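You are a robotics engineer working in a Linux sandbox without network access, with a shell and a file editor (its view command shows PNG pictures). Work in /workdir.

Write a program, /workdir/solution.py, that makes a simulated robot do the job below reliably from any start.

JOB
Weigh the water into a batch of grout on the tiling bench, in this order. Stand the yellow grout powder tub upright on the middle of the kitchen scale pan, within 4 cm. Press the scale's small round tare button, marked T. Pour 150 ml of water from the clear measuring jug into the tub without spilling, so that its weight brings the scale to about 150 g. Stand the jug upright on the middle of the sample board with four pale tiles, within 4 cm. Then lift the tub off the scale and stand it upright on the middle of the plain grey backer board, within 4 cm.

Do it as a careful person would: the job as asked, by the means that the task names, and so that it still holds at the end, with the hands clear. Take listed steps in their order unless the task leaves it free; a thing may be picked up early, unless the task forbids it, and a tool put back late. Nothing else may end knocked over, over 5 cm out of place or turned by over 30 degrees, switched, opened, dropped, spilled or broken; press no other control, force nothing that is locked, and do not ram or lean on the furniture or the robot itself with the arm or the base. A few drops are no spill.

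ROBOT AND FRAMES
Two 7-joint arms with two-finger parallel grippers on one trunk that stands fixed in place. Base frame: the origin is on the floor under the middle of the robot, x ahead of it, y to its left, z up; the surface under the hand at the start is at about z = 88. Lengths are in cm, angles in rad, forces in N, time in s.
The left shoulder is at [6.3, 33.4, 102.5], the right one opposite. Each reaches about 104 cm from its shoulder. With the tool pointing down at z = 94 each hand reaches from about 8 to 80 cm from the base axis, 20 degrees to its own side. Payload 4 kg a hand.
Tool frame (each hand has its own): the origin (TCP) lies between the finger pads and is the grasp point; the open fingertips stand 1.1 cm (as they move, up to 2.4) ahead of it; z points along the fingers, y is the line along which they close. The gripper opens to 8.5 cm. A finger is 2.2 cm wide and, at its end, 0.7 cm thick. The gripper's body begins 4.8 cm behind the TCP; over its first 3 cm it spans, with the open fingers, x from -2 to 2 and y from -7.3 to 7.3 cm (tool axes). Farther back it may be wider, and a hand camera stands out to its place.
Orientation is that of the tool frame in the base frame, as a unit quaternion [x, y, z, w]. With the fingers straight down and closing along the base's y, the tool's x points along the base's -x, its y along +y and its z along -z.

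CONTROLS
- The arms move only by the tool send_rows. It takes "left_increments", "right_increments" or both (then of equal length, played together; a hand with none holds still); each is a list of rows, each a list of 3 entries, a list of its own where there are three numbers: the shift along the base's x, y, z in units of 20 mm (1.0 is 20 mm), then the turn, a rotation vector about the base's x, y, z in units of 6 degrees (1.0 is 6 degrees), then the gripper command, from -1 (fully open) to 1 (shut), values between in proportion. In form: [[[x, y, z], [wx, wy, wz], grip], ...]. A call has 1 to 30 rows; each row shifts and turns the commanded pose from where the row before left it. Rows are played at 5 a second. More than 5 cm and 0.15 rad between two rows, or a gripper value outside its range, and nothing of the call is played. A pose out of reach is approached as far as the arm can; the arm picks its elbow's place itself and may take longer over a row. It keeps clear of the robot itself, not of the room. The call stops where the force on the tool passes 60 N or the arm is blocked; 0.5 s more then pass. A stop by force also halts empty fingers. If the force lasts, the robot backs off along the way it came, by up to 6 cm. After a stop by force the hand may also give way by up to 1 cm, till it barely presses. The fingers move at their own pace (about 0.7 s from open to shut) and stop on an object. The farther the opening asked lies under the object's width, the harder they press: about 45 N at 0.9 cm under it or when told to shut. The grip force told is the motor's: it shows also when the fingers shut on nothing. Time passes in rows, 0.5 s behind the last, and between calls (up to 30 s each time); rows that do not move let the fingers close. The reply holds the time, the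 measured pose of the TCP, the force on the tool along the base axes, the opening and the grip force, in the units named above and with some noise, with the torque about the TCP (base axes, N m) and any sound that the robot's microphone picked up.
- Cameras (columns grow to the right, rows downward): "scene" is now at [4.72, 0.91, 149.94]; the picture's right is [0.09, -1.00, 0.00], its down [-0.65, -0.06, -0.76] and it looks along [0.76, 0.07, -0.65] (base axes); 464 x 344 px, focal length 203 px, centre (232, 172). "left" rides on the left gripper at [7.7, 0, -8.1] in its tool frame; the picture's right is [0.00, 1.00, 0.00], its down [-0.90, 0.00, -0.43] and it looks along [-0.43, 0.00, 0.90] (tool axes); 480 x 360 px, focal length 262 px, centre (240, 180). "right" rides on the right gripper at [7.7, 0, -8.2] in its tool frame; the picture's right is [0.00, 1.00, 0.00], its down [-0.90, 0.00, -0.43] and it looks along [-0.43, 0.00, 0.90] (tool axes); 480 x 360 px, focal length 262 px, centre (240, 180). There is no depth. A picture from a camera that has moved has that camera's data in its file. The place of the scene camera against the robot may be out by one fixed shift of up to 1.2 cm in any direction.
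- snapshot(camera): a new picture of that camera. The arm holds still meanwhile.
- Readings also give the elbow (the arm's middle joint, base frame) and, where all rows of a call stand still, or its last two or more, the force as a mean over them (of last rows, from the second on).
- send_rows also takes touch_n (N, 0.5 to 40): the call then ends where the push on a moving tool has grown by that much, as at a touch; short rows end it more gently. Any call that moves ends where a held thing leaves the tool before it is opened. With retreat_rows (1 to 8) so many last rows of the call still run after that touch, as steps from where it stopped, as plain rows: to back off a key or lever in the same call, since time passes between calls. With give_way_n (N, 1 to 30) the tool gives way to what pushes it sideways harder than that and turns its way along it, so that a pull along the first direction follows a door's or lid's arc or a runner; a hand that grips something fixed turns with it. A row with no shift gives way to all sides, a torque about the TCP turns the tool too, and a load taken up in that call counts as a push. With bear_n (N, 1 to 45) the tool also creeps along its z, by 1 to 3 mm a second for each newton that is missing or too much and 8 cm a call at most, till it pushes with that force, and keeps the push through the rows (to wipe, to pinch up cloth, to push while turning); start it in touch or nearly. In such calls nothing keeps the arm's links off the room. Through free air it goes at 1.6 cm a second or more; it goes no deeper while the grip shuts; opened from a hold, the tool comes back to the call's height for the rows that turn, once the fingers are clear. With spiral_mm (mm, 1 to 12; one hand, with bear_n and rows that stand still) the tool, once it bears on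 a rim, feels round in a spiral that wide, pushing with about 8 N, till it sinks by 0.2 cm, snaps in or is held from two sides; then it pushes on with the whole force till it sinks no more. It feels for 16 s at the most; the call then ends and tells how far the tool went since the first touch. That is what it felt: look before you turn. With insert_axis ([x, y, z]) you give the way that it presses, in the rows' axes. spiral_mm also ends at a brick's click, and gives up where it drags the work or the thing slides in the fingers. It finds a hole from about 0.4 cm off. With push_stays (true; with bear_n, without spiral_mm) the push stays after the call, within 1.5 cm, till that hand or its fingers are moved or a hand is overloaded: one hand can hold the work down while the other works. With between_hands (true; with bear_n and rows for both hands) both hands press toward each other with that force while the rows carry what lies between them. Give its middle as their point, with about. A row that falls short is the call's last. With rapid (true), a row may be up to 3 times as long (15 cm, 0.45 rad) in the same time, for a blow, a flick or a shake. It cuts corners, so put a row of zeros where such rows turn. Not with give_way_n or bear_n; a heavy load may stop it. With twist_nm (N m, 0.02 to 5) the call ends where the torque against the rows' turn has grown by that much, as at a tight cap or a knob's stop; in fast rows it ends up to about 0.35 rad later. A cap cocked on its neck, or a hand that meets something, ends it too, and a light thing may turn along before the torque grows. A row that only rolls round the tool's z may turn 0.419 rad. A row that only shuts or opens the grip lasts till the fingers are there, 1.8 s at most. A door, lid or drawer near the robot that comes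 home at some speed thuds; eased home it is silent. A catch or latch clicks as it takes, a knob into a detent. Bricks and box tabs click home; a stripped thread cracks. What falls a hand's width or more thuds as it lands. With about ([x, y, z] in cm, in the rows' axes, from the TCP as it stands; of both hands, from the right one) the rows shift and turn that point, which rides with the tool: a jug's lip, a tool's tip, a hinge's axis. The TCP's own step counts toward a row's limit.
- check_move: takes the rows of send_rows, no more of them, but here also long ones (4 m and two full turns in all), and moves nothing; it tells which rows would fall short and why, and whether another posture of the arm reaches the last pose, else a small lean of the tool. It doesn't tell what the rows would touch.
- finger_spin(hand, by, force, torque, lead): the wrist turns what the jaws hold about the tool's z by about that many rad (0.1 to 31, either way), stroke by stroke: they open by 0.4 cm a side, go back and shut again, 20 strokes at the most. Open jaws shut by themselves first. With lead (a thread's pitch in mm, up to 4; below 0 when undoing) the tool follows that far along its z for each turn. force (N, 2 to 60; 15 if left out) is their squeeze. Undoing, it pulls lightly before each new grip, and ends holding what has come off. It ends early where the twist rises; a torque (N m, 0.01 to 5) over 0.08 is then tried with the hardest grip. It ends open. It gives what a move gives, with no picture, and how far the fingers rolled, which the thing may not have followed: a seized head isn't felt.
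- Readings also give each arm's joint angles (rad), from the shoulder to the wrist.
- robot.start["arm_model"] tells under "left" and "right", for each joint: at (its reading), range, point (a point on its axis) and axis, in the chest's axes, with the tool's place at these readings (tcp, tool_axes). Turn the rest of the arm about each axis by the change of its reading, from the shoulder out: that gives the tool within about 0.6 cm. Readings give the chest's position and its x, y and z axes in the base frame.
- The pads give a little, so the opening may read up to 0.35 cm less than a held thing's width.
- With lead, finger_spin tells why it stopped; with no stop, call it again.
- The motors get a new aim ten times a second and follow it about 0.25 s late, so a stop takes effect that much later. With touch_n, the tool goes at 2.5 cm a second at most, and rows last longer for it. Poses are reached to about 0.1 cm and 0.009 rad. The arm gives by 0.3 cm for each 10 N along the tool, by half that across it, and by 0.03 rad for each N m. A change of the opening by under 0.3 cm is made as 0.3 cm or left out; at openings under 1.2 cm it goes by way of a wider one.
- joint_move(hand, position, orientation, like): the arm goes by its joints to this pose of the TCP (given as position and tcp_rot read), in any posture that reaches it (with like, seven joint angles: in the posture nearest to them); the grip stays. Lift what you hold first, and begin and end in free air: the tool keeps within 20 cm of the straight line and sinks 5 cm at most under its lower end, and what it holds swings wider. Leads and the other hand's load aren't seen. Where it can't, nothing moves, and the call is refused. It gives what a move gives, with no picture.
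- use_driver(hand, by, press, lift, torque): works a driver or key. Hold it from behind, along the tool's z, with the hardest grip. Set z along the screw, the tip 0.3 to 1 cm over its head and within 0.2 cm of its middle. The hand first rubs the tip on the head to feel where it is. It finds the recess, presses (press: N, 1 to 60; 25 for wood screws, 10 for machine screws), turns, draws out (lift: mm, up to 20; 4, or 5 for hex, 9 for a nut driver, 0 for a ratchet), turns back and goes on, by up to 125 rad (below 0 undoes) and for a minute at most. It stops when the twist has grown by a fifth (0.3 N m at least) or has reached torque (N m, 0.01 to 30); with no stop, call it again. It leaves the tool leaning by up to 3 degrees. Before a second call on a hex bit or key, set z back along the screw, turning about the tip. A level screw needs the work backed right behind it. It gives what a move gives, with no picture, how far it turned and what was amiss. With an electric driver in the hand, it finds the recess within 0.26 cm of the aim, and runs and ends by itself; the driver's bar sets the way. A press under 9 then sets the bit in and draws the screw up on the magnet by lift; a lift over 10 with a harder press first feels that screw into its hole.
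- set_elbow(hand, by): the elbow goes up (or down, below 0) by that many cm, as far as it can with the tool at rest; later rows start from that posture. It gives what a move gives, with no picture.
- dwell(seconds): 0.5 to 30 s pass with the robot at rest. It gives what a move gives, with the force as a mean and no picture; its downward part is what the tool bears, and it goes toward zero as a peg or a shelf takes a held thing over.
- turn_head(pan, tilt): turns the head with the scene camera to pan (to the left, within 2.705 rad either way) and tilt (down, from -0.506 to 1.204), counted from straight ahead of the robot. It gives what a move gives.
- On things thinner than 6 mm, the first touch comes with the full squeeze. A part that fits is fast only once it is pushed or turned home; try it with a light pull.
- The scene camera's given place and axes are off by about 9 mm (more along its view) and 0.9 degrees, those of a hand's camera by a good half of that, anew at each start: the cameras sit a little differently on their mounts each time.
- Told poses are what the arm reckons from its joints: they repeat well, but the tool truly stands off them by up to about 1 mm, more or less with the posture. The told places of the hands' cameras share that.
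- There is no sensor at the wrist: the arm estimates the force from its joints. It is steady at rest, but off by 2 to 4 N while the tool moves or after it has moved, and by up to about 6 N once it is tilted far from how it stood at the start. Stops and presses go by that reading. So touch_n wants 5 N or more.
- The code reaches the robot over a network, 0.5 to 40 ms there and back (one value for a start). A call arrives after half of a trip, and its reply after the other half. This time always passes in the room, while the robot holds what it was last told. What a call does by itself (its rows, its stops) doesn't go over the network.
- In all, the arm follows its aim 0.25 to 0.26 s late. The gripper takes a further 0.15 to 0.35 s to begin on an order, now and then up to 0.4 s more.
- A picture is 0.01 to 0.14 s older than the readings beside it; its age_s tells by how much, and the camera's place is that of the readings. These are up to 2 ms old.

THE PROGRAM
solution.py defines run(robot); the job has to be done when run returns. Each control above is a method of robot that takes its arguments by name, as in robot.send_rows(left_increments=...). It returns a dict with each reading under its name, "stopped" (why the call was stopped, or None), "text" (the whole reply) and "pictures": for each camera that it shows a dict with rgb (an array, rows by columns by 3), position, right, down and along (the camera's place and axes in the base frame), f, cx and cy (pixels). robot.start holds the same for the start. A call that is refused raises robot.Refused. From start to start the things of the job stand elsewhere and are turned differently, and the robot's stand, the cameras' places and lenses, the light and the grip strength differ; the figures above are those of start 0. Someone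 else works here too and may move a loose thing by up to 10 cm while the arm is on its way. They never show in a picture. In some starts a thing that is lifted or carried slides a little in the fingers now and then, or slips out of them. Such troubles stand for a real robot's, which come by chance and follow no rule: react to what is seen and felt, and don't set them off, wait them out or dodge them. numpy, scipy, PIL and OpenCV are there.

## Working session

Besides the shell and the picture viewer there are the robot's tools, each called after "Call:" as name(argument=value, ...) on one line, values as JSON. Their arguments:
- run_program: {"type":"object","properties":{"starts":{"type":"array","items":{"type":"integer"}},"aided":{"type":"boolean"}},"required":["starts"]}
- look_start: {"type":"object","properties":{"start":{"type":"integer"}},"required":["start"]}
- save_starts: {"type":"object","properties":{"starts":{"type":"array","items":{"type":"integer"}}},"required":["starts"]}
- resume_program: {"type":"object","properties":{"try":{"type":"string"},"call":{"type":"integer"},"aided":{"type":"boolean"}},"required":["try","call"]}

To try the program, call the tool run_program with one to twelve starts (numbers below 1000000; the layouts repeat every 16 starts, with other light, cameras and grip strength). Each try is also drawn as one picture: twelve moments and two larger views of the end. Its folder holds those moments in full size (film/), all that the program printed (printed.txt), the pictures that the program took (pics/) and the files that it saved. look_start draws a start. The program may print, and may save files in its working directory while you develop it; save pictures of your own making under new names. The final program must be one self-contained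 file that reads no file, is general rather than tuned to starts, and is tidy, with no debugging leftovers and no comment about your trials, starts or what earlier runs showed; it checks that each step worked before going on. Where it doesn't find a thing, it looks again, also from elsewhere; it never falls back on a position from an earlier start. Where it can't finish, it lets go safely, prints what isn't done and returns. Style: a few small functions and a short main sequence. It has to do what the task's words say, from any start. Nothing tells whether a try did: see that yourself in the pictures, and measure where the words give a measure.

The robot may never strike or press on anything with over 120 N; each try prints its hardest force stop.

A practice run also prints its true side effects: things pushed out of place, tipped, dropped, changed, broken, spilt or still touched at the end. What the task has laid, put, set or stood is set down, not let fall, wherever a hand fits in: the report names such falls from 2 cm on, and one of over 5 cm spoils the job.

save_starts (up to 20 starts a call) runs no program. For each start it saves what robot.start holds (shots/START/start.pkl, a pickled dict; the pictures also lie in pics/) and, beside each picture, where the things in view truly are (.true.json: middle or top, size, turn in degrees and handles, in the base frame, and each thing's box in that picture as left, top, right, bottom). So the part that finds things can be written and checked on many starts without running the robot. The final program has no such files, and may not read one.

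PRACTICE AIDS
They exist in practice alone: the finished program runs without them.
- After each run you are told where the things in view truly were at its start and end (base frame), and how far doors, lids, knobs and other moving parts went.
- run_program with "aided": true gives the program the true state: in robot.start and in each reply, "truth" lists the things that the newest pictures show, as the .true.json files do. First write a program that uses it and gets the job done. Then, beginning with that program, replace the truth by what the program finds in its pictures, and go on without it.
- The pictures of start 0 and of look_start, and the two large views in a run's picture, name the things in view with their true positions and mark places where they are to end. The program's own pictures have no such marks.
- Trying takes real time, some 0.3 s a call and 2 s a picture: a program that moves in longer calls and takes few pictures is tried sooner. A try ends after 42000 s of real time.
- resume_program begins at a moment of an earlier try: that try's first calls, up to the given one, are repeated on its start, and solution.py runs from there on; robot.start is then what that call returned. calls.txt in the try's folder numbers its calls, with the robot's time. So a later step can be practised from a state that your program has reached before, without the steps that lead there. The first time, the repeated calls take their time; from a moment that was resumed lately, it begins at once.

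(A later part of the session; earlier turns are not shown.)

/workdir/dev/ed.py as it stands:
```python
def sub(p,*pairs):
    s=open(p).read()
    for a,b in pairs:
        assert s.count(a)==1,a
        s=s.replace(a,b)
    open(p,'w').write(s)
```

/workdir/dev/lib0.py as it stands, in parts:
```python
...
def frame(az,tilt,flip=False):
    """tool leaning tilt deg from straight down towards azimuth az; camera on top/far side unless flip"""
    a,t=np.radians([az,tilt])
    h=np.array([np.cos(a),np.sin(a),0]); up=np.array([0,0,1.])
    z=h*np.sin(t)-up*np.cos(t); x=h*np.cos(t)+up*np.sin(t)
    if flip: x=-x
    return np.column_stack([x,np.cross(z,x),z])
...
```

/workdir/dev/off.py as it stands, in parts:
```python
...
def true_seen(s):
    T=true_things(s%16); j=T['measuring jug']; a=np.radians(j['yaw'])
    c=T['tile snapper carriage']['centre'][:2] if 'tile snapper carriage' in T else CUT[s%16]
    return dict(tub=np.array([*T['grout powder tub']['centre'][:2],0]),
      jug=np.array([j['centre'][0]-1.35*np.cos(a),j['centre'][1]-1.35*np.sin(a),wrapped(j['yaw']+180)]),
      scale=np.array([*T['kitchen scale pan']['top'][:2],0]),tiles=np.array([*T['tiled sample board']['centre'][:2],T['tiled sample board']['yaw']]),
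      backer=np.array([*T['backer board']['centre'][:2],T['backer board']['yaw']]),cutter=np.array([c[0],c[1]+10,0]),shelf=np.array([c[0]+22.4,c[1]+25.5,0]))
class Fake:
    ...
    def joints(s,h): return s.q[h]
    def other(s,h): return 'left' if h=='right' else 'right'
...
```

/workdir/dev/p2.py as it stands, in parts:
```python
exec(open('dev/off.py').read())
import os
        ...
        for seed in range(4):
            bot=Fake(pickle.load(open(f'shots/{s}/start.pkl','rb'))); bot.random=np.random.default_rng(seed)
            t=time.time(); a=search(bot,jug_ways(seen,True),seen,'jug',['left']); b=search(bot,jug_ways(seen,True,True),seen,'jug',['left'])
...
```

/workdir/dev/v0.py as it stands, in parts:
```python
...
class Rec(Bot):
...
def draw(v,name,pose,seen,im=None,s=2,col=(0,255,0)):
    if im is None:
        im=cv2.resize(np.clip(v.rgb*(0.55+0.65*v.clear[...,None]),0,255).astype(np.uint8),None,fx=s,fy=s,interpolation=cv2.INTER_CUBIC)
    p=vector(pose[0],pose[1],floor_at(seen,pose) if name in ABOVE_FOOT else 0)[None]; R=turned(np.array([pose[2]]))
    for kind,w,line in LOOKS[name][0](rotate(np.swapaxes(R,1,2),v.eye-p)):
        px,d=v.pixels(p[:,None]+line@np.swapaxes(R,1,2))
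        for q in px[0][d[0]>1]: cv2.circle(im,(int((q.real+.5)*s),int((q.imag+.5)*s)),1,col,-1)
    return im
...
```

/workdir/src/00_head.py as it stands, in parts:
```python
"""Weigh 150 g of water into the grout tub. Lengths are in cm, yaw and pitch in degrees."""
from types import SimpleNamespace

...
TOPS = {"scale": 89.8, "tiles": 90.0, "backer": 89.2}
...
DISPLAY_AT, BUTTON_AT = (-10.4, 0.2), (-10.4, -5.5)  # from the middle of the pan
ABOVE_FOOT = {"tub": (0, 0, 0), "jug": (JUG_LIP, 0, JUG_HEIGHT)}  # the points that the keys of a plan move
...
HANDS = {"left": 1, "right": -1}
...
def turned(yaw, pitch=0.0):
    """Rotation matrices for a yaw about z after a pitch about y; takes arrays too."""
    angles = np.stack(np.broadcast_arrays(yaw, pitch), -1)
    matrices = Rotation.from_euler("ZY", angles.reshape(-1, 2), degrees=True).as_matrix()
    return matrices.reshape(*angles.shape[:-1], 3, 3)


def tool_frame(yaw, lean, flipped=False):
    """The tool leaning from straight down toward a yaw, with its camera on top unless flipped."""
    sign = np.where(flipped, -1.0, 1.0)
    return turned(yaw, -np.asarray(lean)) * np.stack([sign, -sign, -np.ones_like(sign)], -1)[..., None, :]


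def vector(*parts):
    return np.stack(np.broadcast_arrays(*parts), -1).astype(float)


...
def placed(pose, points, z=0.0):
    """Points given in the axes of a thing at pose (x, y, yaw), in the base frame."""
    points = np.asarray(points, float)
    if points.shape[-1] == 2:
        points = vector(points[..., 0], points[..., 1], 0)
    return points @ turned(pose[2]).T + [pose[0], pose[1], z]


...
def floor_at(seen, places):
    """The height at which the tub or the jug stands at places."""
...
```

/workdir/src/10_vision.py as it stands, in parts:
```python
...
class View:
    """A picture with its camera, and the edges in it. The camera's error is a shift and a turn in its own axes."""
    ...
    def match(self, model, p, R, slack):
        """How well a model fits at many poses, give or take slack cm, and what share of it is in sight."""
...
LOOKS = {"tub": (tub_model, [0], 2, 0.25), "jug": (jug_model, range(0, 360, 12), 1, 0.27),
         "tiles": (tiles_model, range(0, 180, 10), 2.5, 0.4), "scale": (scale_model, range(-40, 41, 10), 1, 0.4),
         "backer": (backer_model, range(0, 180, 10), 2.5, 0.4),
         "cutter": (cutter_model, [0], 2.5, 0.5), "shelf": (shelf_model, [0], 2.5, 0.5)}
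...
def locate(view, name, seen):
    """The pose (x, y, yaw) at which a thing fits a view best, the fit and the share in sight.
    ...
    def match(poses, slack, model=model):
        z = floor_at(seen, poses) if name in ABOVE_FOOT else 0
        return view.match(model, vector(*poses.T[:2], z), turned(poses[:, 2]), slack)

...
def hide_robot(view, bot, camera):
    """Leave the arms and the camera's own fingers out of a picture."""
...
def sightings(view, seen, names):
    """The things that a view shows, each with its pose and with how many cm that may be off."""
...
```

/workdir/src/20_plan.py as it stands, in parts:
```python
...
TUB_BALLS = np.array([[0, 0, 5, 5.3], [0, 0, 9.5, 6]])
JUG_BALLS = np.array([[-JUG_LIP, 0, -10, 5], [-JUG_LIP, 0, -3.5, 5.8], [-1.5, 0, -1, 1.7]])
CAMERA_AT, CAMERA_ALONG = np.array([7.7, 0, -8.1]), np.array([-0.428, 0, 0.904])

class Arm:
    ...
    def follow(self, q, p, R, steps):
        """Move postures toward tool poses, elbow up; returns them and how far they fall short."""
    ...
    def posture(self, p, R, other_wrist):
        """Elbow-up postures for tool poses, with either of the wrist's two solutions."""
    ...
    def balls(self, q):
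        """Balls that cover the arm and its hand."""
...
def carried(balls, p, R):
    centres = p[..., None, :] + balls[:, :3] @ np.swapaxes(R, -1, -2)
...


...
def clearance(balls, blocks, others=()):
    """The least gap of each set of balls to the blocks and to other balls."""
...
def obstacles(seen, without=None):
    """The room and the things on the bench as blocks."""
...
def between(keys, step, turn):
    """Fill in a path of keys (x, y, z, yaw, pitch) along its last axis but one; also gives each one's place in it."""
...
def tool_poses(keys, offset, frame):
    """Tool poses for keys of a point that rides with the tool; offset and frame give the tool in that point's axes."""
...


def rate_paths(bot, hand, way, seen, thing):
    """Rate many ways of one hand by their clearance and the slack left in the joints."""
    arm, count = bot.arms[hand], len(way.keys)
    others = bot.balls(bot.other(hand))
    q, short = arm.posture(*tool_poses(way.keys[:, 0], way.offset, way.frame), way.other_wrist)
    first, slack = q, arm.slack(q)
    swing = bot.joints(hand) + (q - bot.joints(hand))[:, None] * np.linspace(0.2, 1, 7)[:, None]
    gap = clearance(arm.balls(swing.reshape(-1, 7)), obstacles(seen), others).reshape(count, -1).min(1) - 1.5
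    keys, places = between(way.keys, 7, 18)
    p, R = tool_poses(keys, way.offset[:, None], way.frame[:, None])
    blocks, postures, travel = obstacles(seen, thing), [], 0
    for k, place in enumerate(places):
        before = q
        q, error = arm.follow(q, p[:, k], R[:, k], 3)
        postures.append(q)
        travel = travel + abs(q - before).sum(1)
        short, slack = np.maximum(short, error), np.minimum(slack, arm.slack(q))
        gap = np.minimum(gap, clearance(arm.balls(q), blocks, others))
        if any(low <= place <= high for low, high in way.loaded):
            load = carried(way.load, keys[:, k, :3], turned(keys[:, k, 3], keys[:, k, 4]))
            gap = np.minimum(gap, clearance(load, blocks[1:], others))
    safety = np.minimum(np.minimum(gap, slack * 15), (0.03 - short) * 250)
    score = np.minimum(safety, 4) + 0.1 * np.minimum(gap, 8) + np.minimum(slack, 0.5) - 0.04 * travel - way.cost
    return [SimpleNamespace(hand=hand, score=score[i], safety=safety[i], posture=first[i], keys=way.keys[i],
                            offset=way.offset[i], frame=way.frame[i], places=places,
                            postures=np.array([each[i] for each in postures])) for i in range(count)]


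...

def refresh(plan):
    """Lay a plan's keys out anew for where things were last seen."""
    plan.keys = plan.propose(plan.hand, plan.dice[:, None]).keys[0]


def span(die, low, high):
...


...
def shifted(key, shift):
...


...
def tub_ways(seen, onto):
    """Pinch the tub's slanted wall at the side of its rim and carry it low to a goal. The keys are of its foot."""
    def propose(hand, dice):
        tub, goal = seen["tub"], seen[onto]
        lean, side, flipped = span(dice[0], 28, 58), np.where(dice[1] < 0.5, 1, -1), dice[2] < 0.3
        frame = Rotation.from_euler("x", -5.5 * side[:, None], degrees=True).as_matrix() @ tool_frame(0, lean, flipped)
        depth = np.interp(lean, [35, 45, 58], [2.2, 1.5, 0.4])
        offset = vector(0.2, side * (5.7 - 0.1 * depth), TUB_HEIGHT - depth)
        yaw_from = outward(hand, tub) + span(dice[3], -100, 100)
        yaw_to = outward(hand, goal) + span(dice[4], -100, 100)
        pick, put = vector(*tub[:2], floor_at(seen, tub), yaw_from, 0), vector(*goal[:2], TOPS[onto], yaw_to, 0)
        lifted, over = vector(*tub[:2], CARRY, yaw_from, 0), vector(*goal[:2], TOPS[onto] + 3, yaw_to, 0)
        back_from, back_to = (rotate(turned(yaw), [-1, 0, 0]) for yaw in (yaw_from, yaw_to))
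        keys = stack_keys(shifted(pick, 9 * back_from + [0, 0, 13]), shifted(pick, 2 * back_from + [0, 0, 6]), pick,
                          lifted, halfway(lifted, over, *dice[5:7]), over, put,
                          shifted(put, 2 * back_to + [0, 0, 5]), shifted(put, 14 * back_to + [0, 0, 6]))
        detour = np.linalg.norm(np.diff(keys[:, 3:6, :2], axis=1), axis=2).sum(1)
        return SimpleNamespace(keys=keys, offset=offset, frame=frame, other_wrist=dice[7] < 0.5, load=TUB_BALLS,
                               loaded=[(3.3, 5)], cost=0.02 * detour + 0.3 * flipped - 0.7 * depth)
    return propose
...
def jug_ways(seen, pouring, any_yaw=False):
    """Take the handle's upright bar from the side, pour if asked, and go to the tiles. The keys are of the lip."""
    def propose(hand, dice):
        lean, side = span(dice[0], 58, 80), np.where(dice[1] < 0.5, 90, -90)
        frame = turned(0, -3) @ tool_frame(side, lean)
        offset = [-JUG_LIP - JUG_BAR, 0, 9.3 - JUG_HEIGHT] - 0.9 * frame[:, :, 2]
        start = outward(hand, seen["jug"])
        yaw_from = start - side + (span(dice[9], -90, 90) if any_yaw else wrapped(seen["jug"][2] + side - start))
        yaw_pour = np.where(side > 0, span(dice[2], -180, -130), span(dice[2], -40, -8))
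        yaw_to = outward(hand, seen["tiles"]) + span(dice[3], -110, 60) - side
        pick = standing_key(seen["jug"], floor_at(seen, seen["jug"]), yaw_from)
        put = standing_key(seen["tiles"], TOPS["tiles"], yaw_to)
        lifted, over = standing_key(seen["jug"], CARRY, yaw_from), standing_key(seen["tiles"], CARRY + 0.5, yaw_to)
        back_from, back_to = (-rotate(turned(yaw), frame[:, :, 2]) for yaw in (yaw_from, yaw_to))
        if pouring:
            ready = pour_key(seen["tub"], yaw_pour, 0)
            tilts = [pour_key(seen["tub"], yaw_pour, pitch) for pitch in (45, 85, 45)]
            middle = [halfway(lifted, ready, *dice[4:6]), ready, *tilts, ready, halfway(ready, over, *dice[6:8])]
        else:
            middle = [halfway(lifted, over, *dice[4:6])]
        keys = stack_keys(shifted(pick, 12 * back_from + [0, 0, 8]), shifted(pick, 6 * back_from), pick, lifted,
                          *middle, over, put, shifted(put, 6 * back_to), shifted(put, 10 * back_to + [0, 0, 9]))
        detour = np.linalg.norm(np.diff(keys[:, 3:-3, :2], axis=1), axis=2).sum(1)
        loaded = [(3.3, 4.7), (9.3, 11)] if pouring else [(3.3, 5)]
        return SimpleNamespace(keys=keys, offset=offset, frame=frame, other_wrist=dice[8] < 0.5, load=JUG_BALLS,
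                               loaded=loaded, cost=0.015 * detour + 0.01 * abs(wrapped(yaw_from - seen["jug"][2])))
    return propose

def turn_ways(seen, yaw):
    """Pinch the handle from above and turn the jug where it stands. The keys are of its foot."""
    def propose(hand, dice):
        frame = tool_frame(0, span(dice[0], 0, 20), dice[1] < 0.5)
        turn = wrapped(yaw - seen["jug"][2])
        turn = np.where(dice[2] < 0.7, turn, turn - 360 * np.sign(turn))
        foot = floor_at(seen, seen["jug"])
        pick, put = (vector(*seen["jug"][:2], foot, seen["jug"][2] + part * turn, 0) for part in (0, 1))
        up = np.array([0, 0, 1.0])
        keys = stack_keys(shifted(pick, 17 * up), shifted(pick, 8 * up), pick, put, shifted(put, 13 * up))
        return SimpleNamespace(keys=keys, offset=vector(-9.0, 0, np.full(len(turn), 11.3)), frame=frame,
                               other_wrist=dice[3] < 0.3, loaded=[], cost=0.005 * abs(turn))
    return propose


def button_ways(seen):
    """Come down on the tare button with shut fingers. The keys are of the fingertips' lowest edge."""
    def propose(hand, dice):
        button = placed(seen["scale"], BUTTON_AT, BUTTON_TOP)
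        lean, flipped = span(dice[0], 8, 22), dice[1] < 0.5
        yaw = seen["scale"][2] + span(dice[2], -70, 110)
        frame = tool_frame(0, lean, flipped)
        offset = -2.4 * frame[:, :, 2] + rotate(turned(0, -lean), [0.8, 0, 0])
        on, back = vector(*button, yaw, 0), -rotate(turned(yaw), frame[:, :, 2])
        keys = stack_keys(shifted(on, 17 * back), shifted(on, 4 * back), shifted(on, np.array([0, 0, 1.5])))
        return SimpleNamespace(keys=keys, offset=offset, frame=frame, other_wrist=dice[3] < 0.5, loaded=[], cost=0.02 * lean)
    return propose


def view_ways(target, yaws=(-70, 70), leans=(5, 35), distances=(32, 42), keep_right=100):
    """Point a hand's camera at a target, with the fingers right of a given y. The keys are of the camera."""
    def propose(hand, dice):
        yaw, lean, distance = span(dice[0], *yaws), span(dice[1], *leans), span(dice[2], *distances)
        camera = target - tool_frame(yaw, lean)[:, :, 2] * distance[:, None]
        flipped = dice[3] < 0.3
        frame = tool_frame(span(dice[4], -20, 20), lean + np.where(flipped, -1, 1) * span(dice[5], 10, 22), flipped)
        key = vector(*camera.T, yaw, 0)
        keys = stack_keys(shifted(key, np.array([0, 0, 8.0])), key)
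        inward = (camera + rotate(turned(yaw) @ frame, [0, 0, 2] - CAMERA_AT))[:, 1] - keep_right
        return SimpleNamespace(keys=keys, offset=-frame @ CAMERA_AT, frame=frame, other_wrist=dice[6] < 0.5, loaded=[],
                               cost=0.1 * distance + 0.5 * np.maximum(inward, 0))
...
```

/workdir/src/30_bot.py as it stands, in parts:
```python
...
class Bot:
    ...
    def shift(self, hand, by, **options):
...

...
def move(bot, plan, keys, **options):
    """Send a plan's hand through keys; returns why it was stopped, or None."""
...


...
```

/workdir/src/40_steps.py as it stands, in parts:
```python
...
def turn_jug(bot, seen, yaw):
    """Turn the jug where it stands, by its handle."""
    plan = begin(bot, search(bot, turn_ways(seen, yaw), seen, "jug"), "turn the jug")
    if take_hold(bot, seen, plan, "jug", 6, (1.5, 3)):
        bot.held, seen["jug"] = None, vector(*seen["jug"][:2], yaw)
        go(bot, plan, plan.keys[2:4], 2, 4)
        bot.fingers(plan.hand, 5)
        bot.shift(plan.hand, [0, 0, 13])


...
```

```bash
cd /workdir && grep -n "postures\|places" src/*.py | grep -v '"""' | head -20; cp -r src src_012; cat > dev/q.py <<'E'
exec(open('dev/ed.py').read())
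sub('src/20_plan.py',
('''def rate_paths(bot, hand, way, seen, thing):
    """Rate many ways of one hand by their clearance and the slack left in the joints."""
    arm, count = bot.arms[hand], len(way.keys)
    others = bot.balls(bot.other(hand))
    q, short = arm.posture(*tool_poses(way.keys[:, 0], way.offset, way.frame), way.other_wrist)
    first, slack = q, arm.slack(q)
    swing = bot.joints(hand) + (q - bot.joints(hand))[:, None] * np.linspace(0.2, 1, 7)[:, None]
    gap = clearance(arm.balls(swing.reshape(-1, 7)), obstacles(seen), others).reshape(count, -1).min(1) - 1.5
    keys, places = between(way.keys, 7, 18)
    p, R = tool_poses(keys, way.offset[:, None], way.frame[:, None])
    blocks, postures, travel = obstacles(seen, thing), [], 0
    for k, place in enumerate(places):
        before = q
        q, error = arm.follow(q, p[:, k], R[:, k], 3)
        postures.append(q)
        travel = travel + abs(q - before).sum(1)
        short, slack = np.maximum(short, error), np.minimum(slack, arm.slack(q))
        gap = np.minimum(gap, clearance(arm.balls(q), blocks, others))
        if any(low <= place <= high for low, high in way.loaded):
            load = carried(way.load, keys[:, k, :3], turned(keys[:, k, 3], keys[:, k, 4]))
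            gap = np.minimum(gap, clearance(load, blocks[1:], others))
    safety = np.minimum(np.minimum(gap, slack * 15), (0.03 - short) * 250)
    score = np.minimum(safety, 4) + 0.1 * np.minimum(gap, 8) + np.minimum(slack, 0.5) - 0.04 * travel - way.cost
    return [SimpleNamespace(hand=hand, score=score[i], safety=safety[i], posture=first[i], keys=way.keys[i],
                            offset=way.offset[i], frame=way.frame[i], places=places,
                            postures=np.array([each[i] for each in postures])) for i in range(count)]
''','''def rate_paths(bot, hand, way, seen, thing, reserved):
    """Rate many ways of one hand by their clearance and the slack left in the joints."""
    arm, count = bot.arms[hand], len(way.keys)
    others, blocks = bot.balls(bot.other(hand)), obstacles(seen, thing)
    q, short = arm.posture(*tool_poses(way.keys[:, 0], way.offset, way.frame), way.other_wrist)
    swing = bot.joints(hand) + (q - bot.joints(hand))[:, None] * np.linspace(0.2, 1, 7)[:, None]
    gap = clearance(arm.balls(swing.reshape(-1, 7)), obstacles(seen), others).reshape(count, -1).min(1) - 1.5
    path = [(q, gap, short)]
    keys, places = between(way.keys, 7, 18)
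    p, R = tool_poses(keys, way.offset[:, None], way.frame[:, None])
    for k, place in enumerate(places):
        q, short = arm.follow(q, p[:, k], R[:, k], 3)
        gap = clearance(arm.balls(q), blocks, others)
        if any(low <= place <= high for low, high in way.loaded):
            load = carried(way.load, keys[:, k, :3], turned(keys[:, k, 3], keys[:, k, 4]))
            gap = np.minimum(gap, clearance(load, blocks[1:], others))
        path.append((q, np.minimum(gap, clearance(arm.balls(q), [], reserved)) if k == len(places) - 1 else gap, short))
    postures, gap, short = (np.stack(each, 1) for each in zip(*path))
    slack, travel = arm.slack(postures), abs(np.diff(postures, axis=1)).sum((1, 2))
    margin = np.minimum(np.minimum(gap, slack * 15), (0.03 - short) * 250)
    safety = margin.min(1)
    score = (np.clip(safety, LOW, 4) + MEAN * np.clip(margin, -30, 2).mean(1) + 0.1 * np.minimum(gap.min(1), 8) + np.minimum(slack.min(1), 0.5)
             - 0.04 * travel - way.cost)
    return [SimpleNamespace(hand=hand, score=score[i], safety=safety[i], postures=postures[i], keys=way.keys[i],
                            offset=way.offset[i], frame=way.frame[i]) for i in range(count)]
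'''))
E
python dev/q.py; cat > dev/p3.py <<'E'
exec(open('dev/off.py').read())
def evolve(bot,propose,seen,thing,hand,count,spreads,elite,kids):
    dice=bot.random.random((count,10)); found=[]
    for spread in spreads:
        plans=rate_paths(bot,hand,propose(hand,dice.T),seen,thing,())
        found+=[p for p in plans if p.safety>0.3]
        best=np.argsort([-p.score for p in plans])[:elite]; keep=dice[best]
        dice=np.repeat(keep,kids,0); dice=np.vstack([keep,np.clip(dice+bot.random.normal(0,spread,dice.shape),0,1)])
    return sorted(found,key=lambda p:-p.score)
cases=[(pickle.load(open(f'runs/012_start{s}/log.pkl','rb'))[i]['seen'],s%16) for s,i in((45,43),(50,59))]
part=int(sys.argv[1])
for k,(LOW,MEAN,count,spreads,elite,kids) in enumerate([(-1e9,0,400,(.15,.08,.04,0),16,10),(-1e9,3,400,(.15,.08,.04,0),16,10),(-3,3,400,(.15,.08,.04,0),16,10),(-1e9,0,600,(.2,.15,.1,.06,.04,.02,0),25,8),(-1e9,3,600,(.2,.15,.1,.06,.04,.02,0),25,8),(-3,3,600,(.2,.15,.1,.06,.04,.02,0),25,8)]):
    if k%2!=part: continue
    out=[];t=time.time()
    for seen,s in cases:
        r=[]
        for seed in range(10):
            bot=Fake(pickle.load(open(f'shots/{s}/start.pkl','rb'))); bot.random=np.random.default_rng(seed)
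            a=evolve(bot,jug_ways(seen,True),seen,'jug','left',count,spreads,elite,kids); r.append(a[0].safety if a else 0)
        out.append(np.sort(r).round(1))
    print(LOW,MEAN,count,len(spreads),*out,round((time.time()-t)/20,1),'s')
E
export OMP_NUM_THREADS=1 OPENBLAS_NUM_THREADS=1; python dev/p3.py 0 & python dev/p3.py 1; wait
```

```text
src/00_head.py:73:def floor_at(seen, places):
src/00_head.py:75:    places = np.asarray(places)
src/00_head.py:76:    height = np.full(places.shape[:-1], BENCH)
src/00_head.py:78:        x, y = np.moveaxis((places[..., :2] - seen[name][:2]) @ turned(seen[name][2])[:2, :2], -1, 0)
src/10_vision.py:2:# A model is a list of (kind of edge, weight, polyline) in a thing's own axes, for an eye at given places.
src/20_plan.py:141:    keys, places = between(way.keys, 7, 18)
src/20_plan.py:143:    blocks, postures, travel = obstacles(seen, thing), [], 0
src/20_plan.py:144:    for k, place in enumerate(places):
src/20_plan.py:147:        postures.append(q)
src/20_plan.py:157:                            offset=way.offset[i], frame=way.frame[i], places=places,
src/20_plan.py:158:                            postures=np.array([each[i] for each in postures])) for i in range(count)]
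-1000000000.0 0 400 4 [0.  0.  0.  0.  2.4 3.4 3.9 4.  4.3 4.5] [0 0 0 0 0 0 0 0 0 0] 1.2 s
-3 3 400 4 [0.  0.  0.  0.  2.1 2.6 3.8 3.9 4.5 4.8] [0 0 0 0 0 0 0 0 0 0] 1.2 s
-1000000000.0 3 600 7 [0.  0.  0.  0.  0.  4.2 4.3 4.6 4.6 5.1] [0 0 0 0 0 0 0 0 0 0] 2.5 s
-1000000000.0 3 400 4 [0.  0.  0.  0.  2.6 2.6 3.8 3.9 4.5 5.6] [0 0 0 0 0 0 0 0 0 0] 1.2 s
-1000000000.0 0 600 7 [0.  0.  0.  0.  0.  0.  4.3 5.4 5.7 5.7] [0 0 0 0 0 0 0 0 0 0] 2.2 s
-3 3 600 7 [0.  0.  0.  4.2 4.4 4.5 4.9 4.9 5.5 5.7] [0 0 0 0 0 0 0 0 0 0] 2.6 s
```

```bash
cd /workdir && cat > dev/p3.py <<'E'
exec(open('dev/off.py').read())
def evolve(bot,propose,seen,thing,hand,count,rounds):
    dice=bot.random.random((count,1,10)); found=[]
    for keep,spread in rounds:
        plans=rate_paths(bot,hand,propose(hand,dice.reshape(-1,10).T),seen,thing,())
        for p,d in zip(plans,dice.reshape(-1,10)): p.dice=d
        found+=[p for p in plans if p.safety>-50]
        scores=np.reshape([p.score for p in plans],dice.shape[:2])
        lines=np.argsort(-scores.max(1))[:keep]
        dice=dice[lines,scores.argmax(1)[lines]][:,None]
        n=count//2//keep
        dice=np.clip(dice+bot.random.normal(0,spread,(keep,n,10))*(np.arange(n)>0)[:,None],0,1)
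    return sorted(found,key=lambda p:-p.score)
cases=[(pickle.load(open(f'runs/012_start{s}/log.pkl','rb'))[i]['seen'],s%16) for s,i in((45,43),(50,59))]
part=int(sys.argv[1]); R1=((40,.2),(30,.15),(20,.1),(10,.06),(5,.04),(1,0)); R2=((50,.25),(40,.2),(30,.15),(20,.1),(10,.06),(5,.04),(1,0))
for k,(LOW,MEAN,count,rounds) in enumerate([(-1e9,0,500,R1),(-1e9,3,500,R1),(-3,3,500,R1),(-3,3,600,R2)]):
    if k%2!=part: continue
    out=[];t=time.time()
    for seen,s in cases:
        r=[]
        for seed in range(10):
            bot=Fake(pickle.load(open(f'shots/{s}/start.pkl','rb'))); bot.random=np.random.default_rng(seed)
            a=evolve(bot,jug_ways(seen,True),seen,'jug','left',count,rounds); r.append(a[0].safety if a else 0)
            if k==2: print(s,seed,round(a[0].safety,1),a[0].dice)
        out.append(np.sort(r).round(1))
    print(LOW,MEAN,count,len(rounds),*out,round((time.time()-t)/20,1),'s')
E
export OMP_NUM_THREADS=1 OPENBLAS_NUM_THREADS=1; python dev/p3.py 0 & python dev/p3.py 1; wait
```

```text
-1000000000.0 0 500 6 [-1.2 -0.7 -0.7  3.2  3.5  4.   4.5  4.6  5.2  5.4] [-0.8 -0.7 -0.7 -0.7 -0.7 -0.7 -0.7 -0.7 -0.7 -0.7] 2.4 s
13 0 5.5 [0.01 0.   0.5  0.39 0.55 0.85 0.88 0.32 0.59 0.71]
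13 1 4.9 [0.02 0.09 0.53 0.39 0.36 0.48 0.44 0.67 0.74 0.33]
13 2 5.3 [0.   0.07 0.49 0.41 0.62 0.7  0.41 0.22 0.66 0.37]
13 3 4.0 [0.   0.23 0.34 0.32 0.32 0.32 0.58 0.66 0.56 0.3 ]
13 4 5.3 [0.   0.36 0.51 0.38 0.32 0.71 0.77 0.23 0.63 0.  ]
13 5 5.0 [0.   0.12 0.49 0.4  0.32 0.43 0.31 0.8  0.84 0.58]
13 6 -1.2 [0.26 0.2  0.11 0.39 0.57 0.38 0.64 0.32 0.19 0.24]
13 7 4.1 [0.   0.41 0.46 0.4  0.46 0.76 0.55 0.48 0.91 0.03]
13 8 5.1 [0.   0.37 0.49 0.36 0.7  0.44 0.65 0.49 0.86 0.71]
13 9 5.6 [0.   0.   0.5  0.4  0.71 0.46 0.56 0.34 0.53 0.97]
2 0 -1.0 [0.91 0.3  0.23 0.35 0.53 0.52 0.42 0.43 0.49 0.86]
2 1 -0.9 [0.89 0.25 0.23 0.38 0.5  0.74 0.49 0.68 0.45 0.77]
2 2 -1.0 [0.91 0.15 0.24 0.29 0.67 0.68 0.63 0.75 0.12 0.52]
2 3 -1.0 [0.91 0.39 0.24 0.3  0.41 0.71 0.8  0.4  0.16 0.  ]
2 4 -0.9 [0.9  0.07 0.23 0.35 0.87 0.39 0.73 0.47 0.4  0.19]
2 5 -1.1 [0.92 0.   0.26 0.31 0.58 0.72 0.36 0.56 0.   0.49]
2 6 -1.0 [0.91 0.08 0.26 0.33 0.56 0.59 0.33 0.17 0.11 0.01]
2 7 -1.1 [0.92 0.26 0.27 0.36 0.8  0.38 0.83 0.7  0.   0.07]
2 8 -1.0 [0.92 0.21 0.25 0.38 0.38 0.72 0.61 0.73 0.02 0.34]
2 9 -1.0 [0.91 0.32 0.24 0.38 0.54 0.56 0.51 0.55 0.26 0.23]
-3 3 500 6 [-1.2  4.   4.1  4.9  5.   5.1  5.3  5.3  5.5  5.6] [-1.1 -1.1 -1.  -1.  -1.  -1.  -1.  -1.  -0.9 -0.9] 2.0 s
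-1000000000.0 3 500 6 [-1.2 -1.2 -0.7 -0.7 -0.7  3.2  3.6  3.8  4.5  5.4] [-1.1 -1.  -1.  -1.  -1.  -1.  -1.  -1.  -0.9 -0.9] 2.4 s
-3 3 600 7 [-0.7 -0.7  4.1  4.4  4.6  4.6  5.   5.   5.2  5.8] [-1.1 -1.1 -1.  -1.  -1.  -1.  -0.9 -0.9 -0.9 -0.9] 2.7 s
```

```bash
cd /workdir && cat > dev/q.py <<'E'
exec(open('dev/ed.py').read())
s=open('src/20_plan.py').read()
a=s.index('def rate_paths'); b=s.index('def refresh')
s=s[:a]+'''def rate_paths(bot, hand, other_wrist, way, seen, thing):
    """Rate many ways of one hand by their clearance and the slack left in the joints."""
    arm, count = bot.arms[hand], len(way.keys)
    others, blocks = bot.balls(bot.other(hand)), obstacles(seen, thing)
    q, short = arm.posture(*tool_poses(way.keys[:, 0], way.offset, way.frame), other_wrist)
    swing = bot.joints(hand) + (q - bot.joints(hand))[:, None] * np.linspace(0.2, 1, 7)[:, None]
    gap = clearance(arm.balls(swing.reshape(-1, 7)), obstacles(seen), others).reshape(count, -1).min(1) - 1.5
    path = [(q, gap, short)]
    keys, places = between(way.keys, 7, 18)
    p, R = tool_poses(keys, way.offset[:, None], way.frame[:, None])
    for k, place in enumerate(places):
        q, short = arm.follow(q, p[:, k], R[:, k], 3)
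        gap = clearance(arm.balls(q), blocks, others)
        if any(low <= place <= high for low, high in way.loaded):
            load = carried(way.load, keys[:, k, :3], turned(keys[:, k, 3], keys[:, k, 4]))
            gap = np.minimum(gap, clearance(load, blocks[1:], others))
        path.append((q, gap, short))
    postures, gap, short = (np.stack(each, 1) for each in zip(*path))
    slack, travel = arm.slack(postures), abs(np.diff(postures, axis=1)).sum((1, 2))
    margin = np.minimum(np.minimum(gap, slack * 15), (0.03 - short) * 250)
    safety = margin.min(1)
    score = (np.clip(safety, -3, 4) + 3 * np.clip(margin, -30, 2).mean(1) + 0.1 * np.minimum(gap.min(1), 8)
             + np.minimum(slack.min(1), 0.5) - 0.04 * travel - way.cost)
    return [SimpleNamespace(hand=hand, score=score[i], safety=safety[i], posture=postures[i, 0], keys=way.keys[i],
                            offset=way.offset[i], frame=way.frame[i]) for i in range(count)]


def search(bot, propose, seen, thing=None, hands=HANDS):
    """Safe plans, best first. propose(hand, dice) makes ways out of rows of numbers from 0 to 1.

    The best of many random throws are varied, each for itself, in ever fewer lines and ever more finely."""
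    found, planned_for = [], dict(seen)
    for hand, other_wrist in product(hands, (False, True)):
        dice = bot.random.random((300, 1, DICE))
        for lines, spread in ((20, 0.2), (15, 0.13), (8, 0.08), (4, 0.04), (1, 0)):
            throws = dice.reshape(-1, DICE)
            plans = rate_paths(bot, hand, other_wrist, propose(hand, throws.T), seen, thing)
            for plan, thrown in zip(plans, throws):
                plan.propose, plan.dice, plan.seen = propose, thrown, planned_for
            found += [plan for plan in plans if plan.safety > 0.3]
            scores = np.reshape([plan.score for plan in plans], dice.shape[:2])
            best = dice[np.arange(len(dice)), scores.argmax(1)][np.argsort(-scores.max(1))[:lines], None]
            dice = np.clip(np.hstack([best, best + bot.random.normal(0, spread, (lines, 120 // lines, DICE))]), 0, 1)
    return sorted(found, key=lambda plan: -plan.score)


'''+s[b:]
open('src/20_plan.py','w').write(s)
sub('src/20_plan.py',
('''        return SimpleNamespace(keys=keys, offset=offset, frame=frame, other_wrist=dice[7] < 0.5, load=TUB_BALLS,
                               loaded=[(3.3, 5)], cost=0.02 * detour + 0.3 * flipped - 0.7 * depth)''',
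'''        return SimpleNamespace(keys=keys, offset=offset, frame=frame, load=TUB_BALLS, loaded=[(3.3, 5)],
                               cost=0.02 * detour + 0.3 * flipped - 0.7 * depth)'''),
('span(dice[9], -90, 90)','span(dice[8], -90, 90)'),
('''        return SimpleNamespace(keys=keys, offset=offset, frame=frame, other_wrist=dice[8] < 0.5, load=JUG_BALLS,
                               loaded=loaded, cost=0.015''','''        return SimpleNamespace(keys=keys, offset=offset, frame=frame, load=JUG_BALLS, loaded=loaded,
                               cost=0.015'''),
('''                               other_wrist=dice[3] < 0.3, loaded=[], cost''','''                               loaded=[], cost'''),
('frame=frame, other_wrist=dice[3] < 0.5, loaded=[]','frame=frame, loaded=[]'),
('frame=frame, other_wrist=dice[6] < 0.5, loaded=[]','frame=frame, loaded=[]'),
('CAMERA_AT, CAMERA_ALONG = np.array([7.7, 0, -8.1]), np.array([-0.428, 0, 0.904])','CAMERA_AT = np.array([7.7, 0, -8.1])\nDICE = 9  # the numbers that make up a way'))
sub('src/00_head.py',('from types import','from itertools import product\nfrom types import'))
E
python dev/q.py; grep -n CAMERA_ALONG src/*.py; cat > dev/p4.py <<'E'
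import sys
exec(open('dev/off.py').read().replace('src/',sys.argv[1]+'/'))
def saf(p): return round(float(p[0].safety),1) if p else 0
def show(p): return f"{p[0].hand[0]}{p[0].safety:.1f}" if p else 'NONE'
t=time.time()
for s in range(16):
    bot=Fake(pickle.load(open(f'shots/{s}/start.pkl','rb'))); bot.random=np.random.default_rng(int(sys.argv[2])+s); seen=true_seen(s); out=[]
    out.append('tub '+show(search(bot,tub_ways(seen,'scale'),seen,'tub'))); seen['tub']=seen['scale'].copy()
    out.append('btn '+show(search(bot,button_ways(seen),seen,None,['right'])))
    own=search(bot,jug_ways(seen,True),seen,'jug',['left']); out.append('own '+show(own))
    if saf(own)<1.5:
        b=search(bot,jug_ways(seen,True,True),seen,'jug',['left']); out.append('any '+show(b))
        if b:
            out.append('turn '+show(search(bot,turn_ways(seen,b[0].keys[2,3]),seen,'jug'))); seen['jug'][2]=b[0].keys[2,3]+bot.random.normal(0,2)
            own=search(bot,jug_ways(seen,True),seen,'jug',['left']); out.append('own '+show(own))
    w=search(bot,view_ways(placed(seen["scale"], DISPLAY_AT, TOPS["scale"]),yaws=(55, 110), leans=(32, 48),distances=(23, 36), keep_right=seen["scale"][1] - 12),seen,None,['right']); out.append('watch '+show(w)+(f' d{span(w[0].dice[2],23,36):.0f}' if w else ''))
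    q0=bot.q['right']
    if w:
        bot.q['right']=bot.arms['right'].follow(w[0].posture[None],*[x[None] for x in tool_poses(w[0].keys[1],w[0].offset,w[0].frame)],10)[0][0]
        own=search(bot,jug_ways(seen,True),seen,'jug',['left']); out.append('own '+show(own))
    bot.q['right']=q0; seen['jug']=seen['tiles']*[1,1,0]+[0,0,own[0].keys[-3,3] if own else -150]
    out.append('tub '+show(search(bot,tub_ways(seen,'backer'),seen,'tub')))
    print(s,' | '.join(out),flush=True)
print(time.time()-t)
E
export OMP_NUM_THREADS=1 OPENBLAS_NUM_THREADS=1; python dev/p4.py src_012 0 > /tmp/a.txt & python dev/p4.py src 0 > /tmp/b.txt; wait; cat /tmp/a.txt /tmp/b.txt
```

```text
0 tub r6.0 | btn r4.0 | own l4.1 | watch r5.7 d24 | own l3.7 | tub r4.1
1 tub l4.3 | btn r3.9 | own l1.4 | any l2.6 | turn r4.2 | own l3.3 | watch r6.0 d24 | own l3.3 | tub r3.4
2 tub l3.7 | btn r2.7 | own l1.1 | any l2.1 | turn r4.8 | own l3.2 | watch r5.7 d24 | own l3.0 | tub r1.9
3 tub l4.4 | btn r3.9 | own l1.9 | watch r5.6 d23 | own l2.0 | tub r4.0
4 tub l5.6 | btn r3.4 | own l3.8 | watch r5.5 d26 | own l4.3 | tub r2.7
5 tub l4.7 | btn r3.9 | own NONE | any l2.6 | turn r3.0 | own l4.4 | watch r5.9 d23 | own l4.4 | tub r4.8
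6 tub l4.9 | btn r4.0 | own l2.8 | watch r6.0 d24 | own l2.9 | tub r5.3
7 tub r4.8 | btn r3.8 | own l1.9 | watch r5.6 d24 | own l1.6 | tub r4.2
8 tub l4.8 | btn r3.6 | own NONE | any l3.8 | turn r4.9 | own l4.3 | watch r5.7 d23 | own l3.9 | tub r5.2
9 tub l3.7 | btn r3.6 | own NONE | any l1.8 | turn l6.0 | own l2.3 | watch r5.6 d23 | own l2.2 | tub r3.6
10 tub l4.5 | btn r4.0 | own l3.6 | watch r6.0 d23 | own l2.7 | tub r2.1
11 tub l3.0 | btn r3.5 | own l1.6 | watch r5.7 d23 | own l1.4 | tub r3.4
12 tub l5.7 | btn r3.9 | own NONE | any l4.4 | turn l4.6 | own l4.5 | watch r5.1 d25 | own l5.0 | tub r2.6
13 tub l5.9 | btn r3.5 | own NONE | any l4.2 | turn r2.2 | own l4.0 | watch r4.8 d24 | own l4.8 | tub r3.8
14 tub l5.5 | btn r3.5 | own l3.8 | watch r5.2 d24 | own l4.2 | tub r2.4
15 tub l5.0 | btn r4.0 | own NONE | any l5.0 | turn l4.8 | own l4.1 | watch r4.2 d24 | own l4.1 | tub r4.3
113.19130182266235
0 tub l6.0 | btn r4.0 | own l4.4 | watch r5.6 d23 | own l3.9 | tub r4.0
1 tub l4.6 | btn r3.9 | own l1.4 | any l4.8 | turn r4.3 | own l5.0 | watch r6.0 d24 | own l5.6 | tub r3.4
2 tub l3.7 | btn r2.7 | own l1.3 | any l2.6 | turn r4.8 | own l3.1 | watch r5.0 d23 | own l3.2 | tub r2.4
3 tub l4.5 | btn r3.9 | own l2.5 | watch r5.0 d23 | own l2.5 | tub r3.9
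4 tub l4.9 | btn r3.5 | own l4.0 | watch r4.3 d25 | own l4.0 | tub r2.9
5 tub r4.5 | btn r4.0 | own NONE | any l4.5 | turn r3.0 | own l4.7 | watch r5.4 d23 | own l5.0 | tub r4.1
6 tub l5.3 | btn r4.0 | own l3.2 | watch r5.8 d24 | own l2.7 | tub r5.3
7 tub l4.3 | btn r3.8 | own l2.0 | watch r4.8 d23 | own l2.4 | tub r4.3
8 tub l4.6 | btn r3.6 | own NONE | any l4.1 | turn r4.7 | own l3.7 | watch r5.9 d24 | own l4.2 | tub r4.9
9 tub l4.2 | btn r3.6 | own NONE | any l4.1 | turn r4.3 | own l4.0 | watch r5.9 d23 | own l4.8 | tub r4.1
10 tub l4.9 | btn r4.0 | own l3.1 | watch r5.7 d23 | own l3.6 | tub r2.1
11 tub l3.0 | btn r3.5 | own l1.8 | watch r6.0 d23 | own l2.3 | tub r3.9
12 tub l5.7 | btn r3.9 | own NONE | any l4.4 | turn l4.6 | own l4.5 | watch r4.5 d24 | own l5.0 | tub r2.6
13 tub l6.0 | btn r3.5 | own NONE | any l4.3 | turn r2.5 | own l5.0 | watch r4.9 d24 | own l5.0 | tub r4.4
14 tub l5.7 | btn r3.5 | own l4.0 | watch r5.9 d24 | own l3.9 | tub r2.4
15 tub l5.9 | btn r4.0 | own NONE | any l4.1 | turn l4.8 | own l4.2 | watch r4.1 d24 | own l4.7 | tub r4.3
228.9601640701294
```

```bash
cd /workdir && cat > dev/p5.py <<'E'
exec(open('dev/off.py').read())
src=open('src/20_plan.py').read(); a=src.index('def turn_ways'); T=src[a:src.index('def button_ways')]
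V={'old':T,'lean':T.replace('0, 20)','-10, 20)'),'low':T.replace('17 * up','13 * up').replace('8 * up','7 * up').replace('shifted(put, 13','shifted(put, 9'),}
V['both']=V['low'].replace('0, 20)','-10, 20)')
for k in sys.argv[1:]:
    exec(V[k]); out=[]; rng=np.random.default_rng(1)
    for s in range(32):
        bot=Fake(pickle.load(open(f'shots/{s%16}/start.pkl','rb'))); seen=true_seen(s); seen['tub']=seen['scale'].copy()
        if s>15: seen['jug'][2]=rng.uniform(-180,180)
        p=search(bot,turn_ways(seen,-172),seen,'jug'); out.append(round(float(p[0].safety),1) if p else 0)
    print(k,out,flush=True)
E
export OMP_NUM_THREADS=1 OPENBLAS_NUM_THREADS=1; python dev/p5.py old lean > /tmp/a.txt & python dev/p5.py low both > /tmp/b.txt; wait; cat /tmp/a.txt /tmp/b.txt
```

```text
old [0, 4.3, 4.8, 6.0, 4.1, 3.0, 4.4, 5.6, 4.1, 4.3, 3.2, 1.9, 4.7, 2.2, 2.7, 4.8, 0, 3.7, 4.9, 4.7, 5.9, 3.1, 4.4, 5.4, 4.1, 2.0, 3.3, 1.8, 4.9, 2.2, 4.9, 6.0]
lean [3.1, 6.0, 6.0, 6.0, 6.0, 4.9, 5.0, 5.6, 4.9, 5.4, 4.6, 4.0, 4.7, 5.4, 6.0, 6.0, 3.1, 6.0, 6.0, 5.2, 5.9, 4.4, 4.7, 5.3, 4.9, 4.4, 4.1, 2.7, 5.3, 5.5, 5.7, 6.0]
low [3.2, 6.0, 6.0, 6.0, 6.0, 5.2, 6.0, 6.0, 5.9, 6.0, 5.5, 4.5, 4.7, 4.7, 4.4, 4.9, 3.1, 5.8, 6.0, 4.8, 6.0, 5.3, 5.2, 6.0, 5.9, 2.7, 4.6, 2.2, 6.0, 4.7, 6.0, 6.0]
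both [5.3, 6.0, 6.0, 6.0, 6.0, 6.0, 6.0, 6.0, 6.0, 6.0, 6.0, 6.0, 5.3, 6.0, 6.0, 6.0, 5.3, 6.0, 6.0, 5.2, 6.0, 6.0, 5.7, 6.0, 6.0, 4.2, 5.0, 3.1, 6.0, 6.0, 6.0, 6.0]
```

```bash
cd /workdir && cat > dev/q.py <<'E'
exec(open('dev/ed.py').read())
sub('src/20_plan.py',
('''        frame = tool_frame(0, span(dice[0], 0, 20), dice[1] < 0.5)
''','''        lean = span(dice[0], -6, 20)
        frame = tool_frame(0, lean, dice[1] < 0.5)
'''),
('shifted(pick, 17 * up), shifted(pick, 8 * up), pick, put, shifted(put, 13 * up)','shifted(pick, 15 * up), shifted(pick, 8 * up), pick, put, shifted(put, 10 * up)'),
('cost=0.005 * abs(turn))','cost=0.005 * abs(turn) + 0.1 * np.maximum(0, 5 - lean))'))
sub('src/40_steps.py',('bot.shift(plan.hand, [0, 0, 13])','move(bot, plan, plan.keys[4])'))
E
python dev/q.py; grep -h "moved" runs/012_start*/full.txt; cat dev/k8.py; for s in 26 40 44; do grep -A2 -m1 "WRONG" runs/012_start$s/full.txt | cut -c1-200; done
```

```text
270s moved tiles [-0.5 -4.1 -0.6] right stand_tub/take_hold/take_hold
278s moved tiles [0.1 4.2 0.6] scene stand_tub/survey
300s moved tub [ 0.7 -3.5  0. ] left add_water/deliver/let_go
321s moved tub [-1.1  3.1  0. ] scene stand_jug/survey
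253s moved tub [  0.1 -11.7   0. ] left d_water/grip_jug/take_hold/take_hold
279s moved tub [ 0.1 11.2  0. ] scene add_water/stand_tub/survey
95s moved tub [2.  0.7 0. ] left stand_tub/deliver/let_go
exec(open('dev/v0.py').read())
res=[]; move=len(sys.argv)>2
for run in sorted(glob.glob('runs/010_*')+[r for r in glob.glob('runs/011_*') if r[-2:] not in('26','50')])[int(sys.argv[1])::2]:
    L=load(run); true={}; W=[]
    for i,e in enumerate(L):
        e['run']=run
        for k,n in NAMES.items():
            if n in e['T']: true[k]=tpose(k,e['T'][n])
        if i<3 or 'well_held' in e['tag']: continue
        v=View(e['pic'],e['errors'][e['cam']])
        if 'read_scale' in e['tag']:
            if not move: W.append(weight(v,e['seen']))
            continue
        if move and i%2: continue
        b=Rec(e); hide_robot(v,b,e['cam']); seen={**e['seen'],**true}
        if e['held']=='tub': hide_tub(v,load_pose(b,SimpleNamespace(hand=min(HANDS,key=lambda h:e['read'][h+'_opening']-e['read'][h+'_grasp_force']),offset=e['offset'],frame=e['frame']))[0])
        T=dict(seen); moved=None; names=[k for k in MARKS if k!=e['held']]
        if move:
            rng=np.random.default_rng(i); moved=names[rng.integers(len(names))]; a=rng.uniform(0,6.3); seen[moved]=seen[moved]+[*(rng.uniform(3.5,10)*np.array([np.cos(a),np.sin(a)])),rng.uniform(-15,15)*(moved!='tub')]
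        orig=locate; fits={}
        def spy(view,name,s):
            t=T[name]; z=floor_at(T,t) if name in ABOVE_FOOT else 0
            s0=view.match(LOOKS[name][0],vector(t[0],t[1],z)[None],turned(t[2:]),0.2)[1][0]
            o=orig(view,name,s); fits[name]=(*o,s0); return o
        locate=spy; found=sightings(v,seen,names); locate=orig
        for k,(pose,fit,sight,s0) in fits.items():
            if moved in(None,k): res.append(dict(run=run[-2:],i=i,tag=e['tag'],cam=e['cam'],name=k,d=err(k,pose,T[k]),fit=fit,sight=sight,sight0=s0,doubt=found[k][1] if k in found else None,off=apart(seen[k],T[k])))
    if not move: print(run[-2:],*[w for w in W if w!=0],flush=True)
pickle.dump(res,open(f'dev/hand{sys.argv[1]}{"m"*move}.pkl','wb'))
270s WRONG tiles [-0.5 -3.7  0.8] right stand_tub/take_hold/take_hold
270s moved tiles [-0.5 -4.1 -0.6] right stand_tub/take_hold/take_hold
270s 82 right stand_tub/take_hold/take_hold tub* [-0.  0.  0.] jug? [ 0.2 -0.  -0.2] tiles* [-0.5 -3.7  0.8] scale? [-0.1  0.3  1.3] backer [0.1 0.  0.1] cutter? [ 0.5 -0.3  0. ]
300s WRONG tub [ 0.8 -3.4  0. ] left add_water/deliver/let_go
300s moved tub [ 0.7 -3.5  0. ] left add_water/deliver/let_go
300s 83 left add_water/deliver/let_go tub* [ 0.8 -3.4  0. ] jug* [0.1 0.  0.6] tiles [ 0.2  0.3 -0.9] scale [ 0.1 -0.1 -0.6] backer [-0.1  0.3  0.6] cutter? [-0.2  0.3  0. ]
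253s WRONG tub [ -0.1 -11.5   0. ] left d_water/grip_jug/take_hold/take_hold
253s moved tub [  0.1 -11.7   0. ] left d_water/grip_jug/take_hold/take_hold
253s 48 left add_water/grip_jug/take_hold/take_hold tub* [ -0.1 -11.5   0. ] jug [-0.2 -0.5  1.1] tiles? [ 0.  -1.3  0. ] scale? [ 0.  -0.5  0. ] backer [-0.3  0.4  0.3] cutter? [ 0.2 -0.1  0. ]
```

```bash
cd /workdir && cat > dev/f1.py <<'E'
exec(open('dev/v0.py').read())
ims=[]
for s,i,name in((26,82,'tiles'),(40,83,'tub'),(44,48,'tub')):
    run=f'runs/012_start{s}'; L=load(run); e=L[i]; e['run']=run
    v=View(e['pic'],e['errors'][e['cam']]); v.rgb=e['pic']['rgb'].astype(np.float32); hide_robot(v,Rec(e),e['cam']); seen=dict(e['seen'])
    if name=='tiles': f=sightings(v,seen,['tub'])
    pose,fit,sight=locate(v,name,seen); t=seen[name]
    m=v.match(LOOKS[name][0],vector(t[0],t[1],floor_at(seen,t) if name in ABOVE_FOOT else 0)[None],turned(t[2:]),0.2*LOOKS[name][2])
    print(s,name,pose,t,round(fit,2),round(sight,2),'old',m,sightings(v,seen,[name]),e['doubts'][name])
    im=draw(v,name,pose,seen,s=1.3,col=(255,0,0)); ims.append(draw(v,name,t,seen,im,s=1.3))
cv2.imwrite('dev/m.png',np.hstack(ims)[...,::-1])
E
python dev/f1.py
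```

```text
26 tiles [47.75 21.68 93.8 ] [48.22 25.73 94.4 ] 0.45 0.92 old (array([0.16]), array([0.9])) {'tiles': (array([47.75, 21.68, 93.8 ]), np.float64(1.9170207623491837))} 0.37935379180942796
40 tub [ 44.27 -26.55   0.  ] [ 43.59 -23.01   0.  ] 0.44 1.0 old (array([0.36]), array([1.])) {'tub': (array([ 44.27, -26.55,   0.  ]), np.float64(1.5914043884502191))} 0.4463286815462922
44 tub [ 47.59 -24.94   0.  ] [ 47.45 -13.2    0.  ] 0.39 1.0 old (array([0.3]), array([0.98])) {'tub': (array([ 47.59, -24.94,   0.  ]), np.float64(1.5447216923542786))} 0.4922904930565555
```

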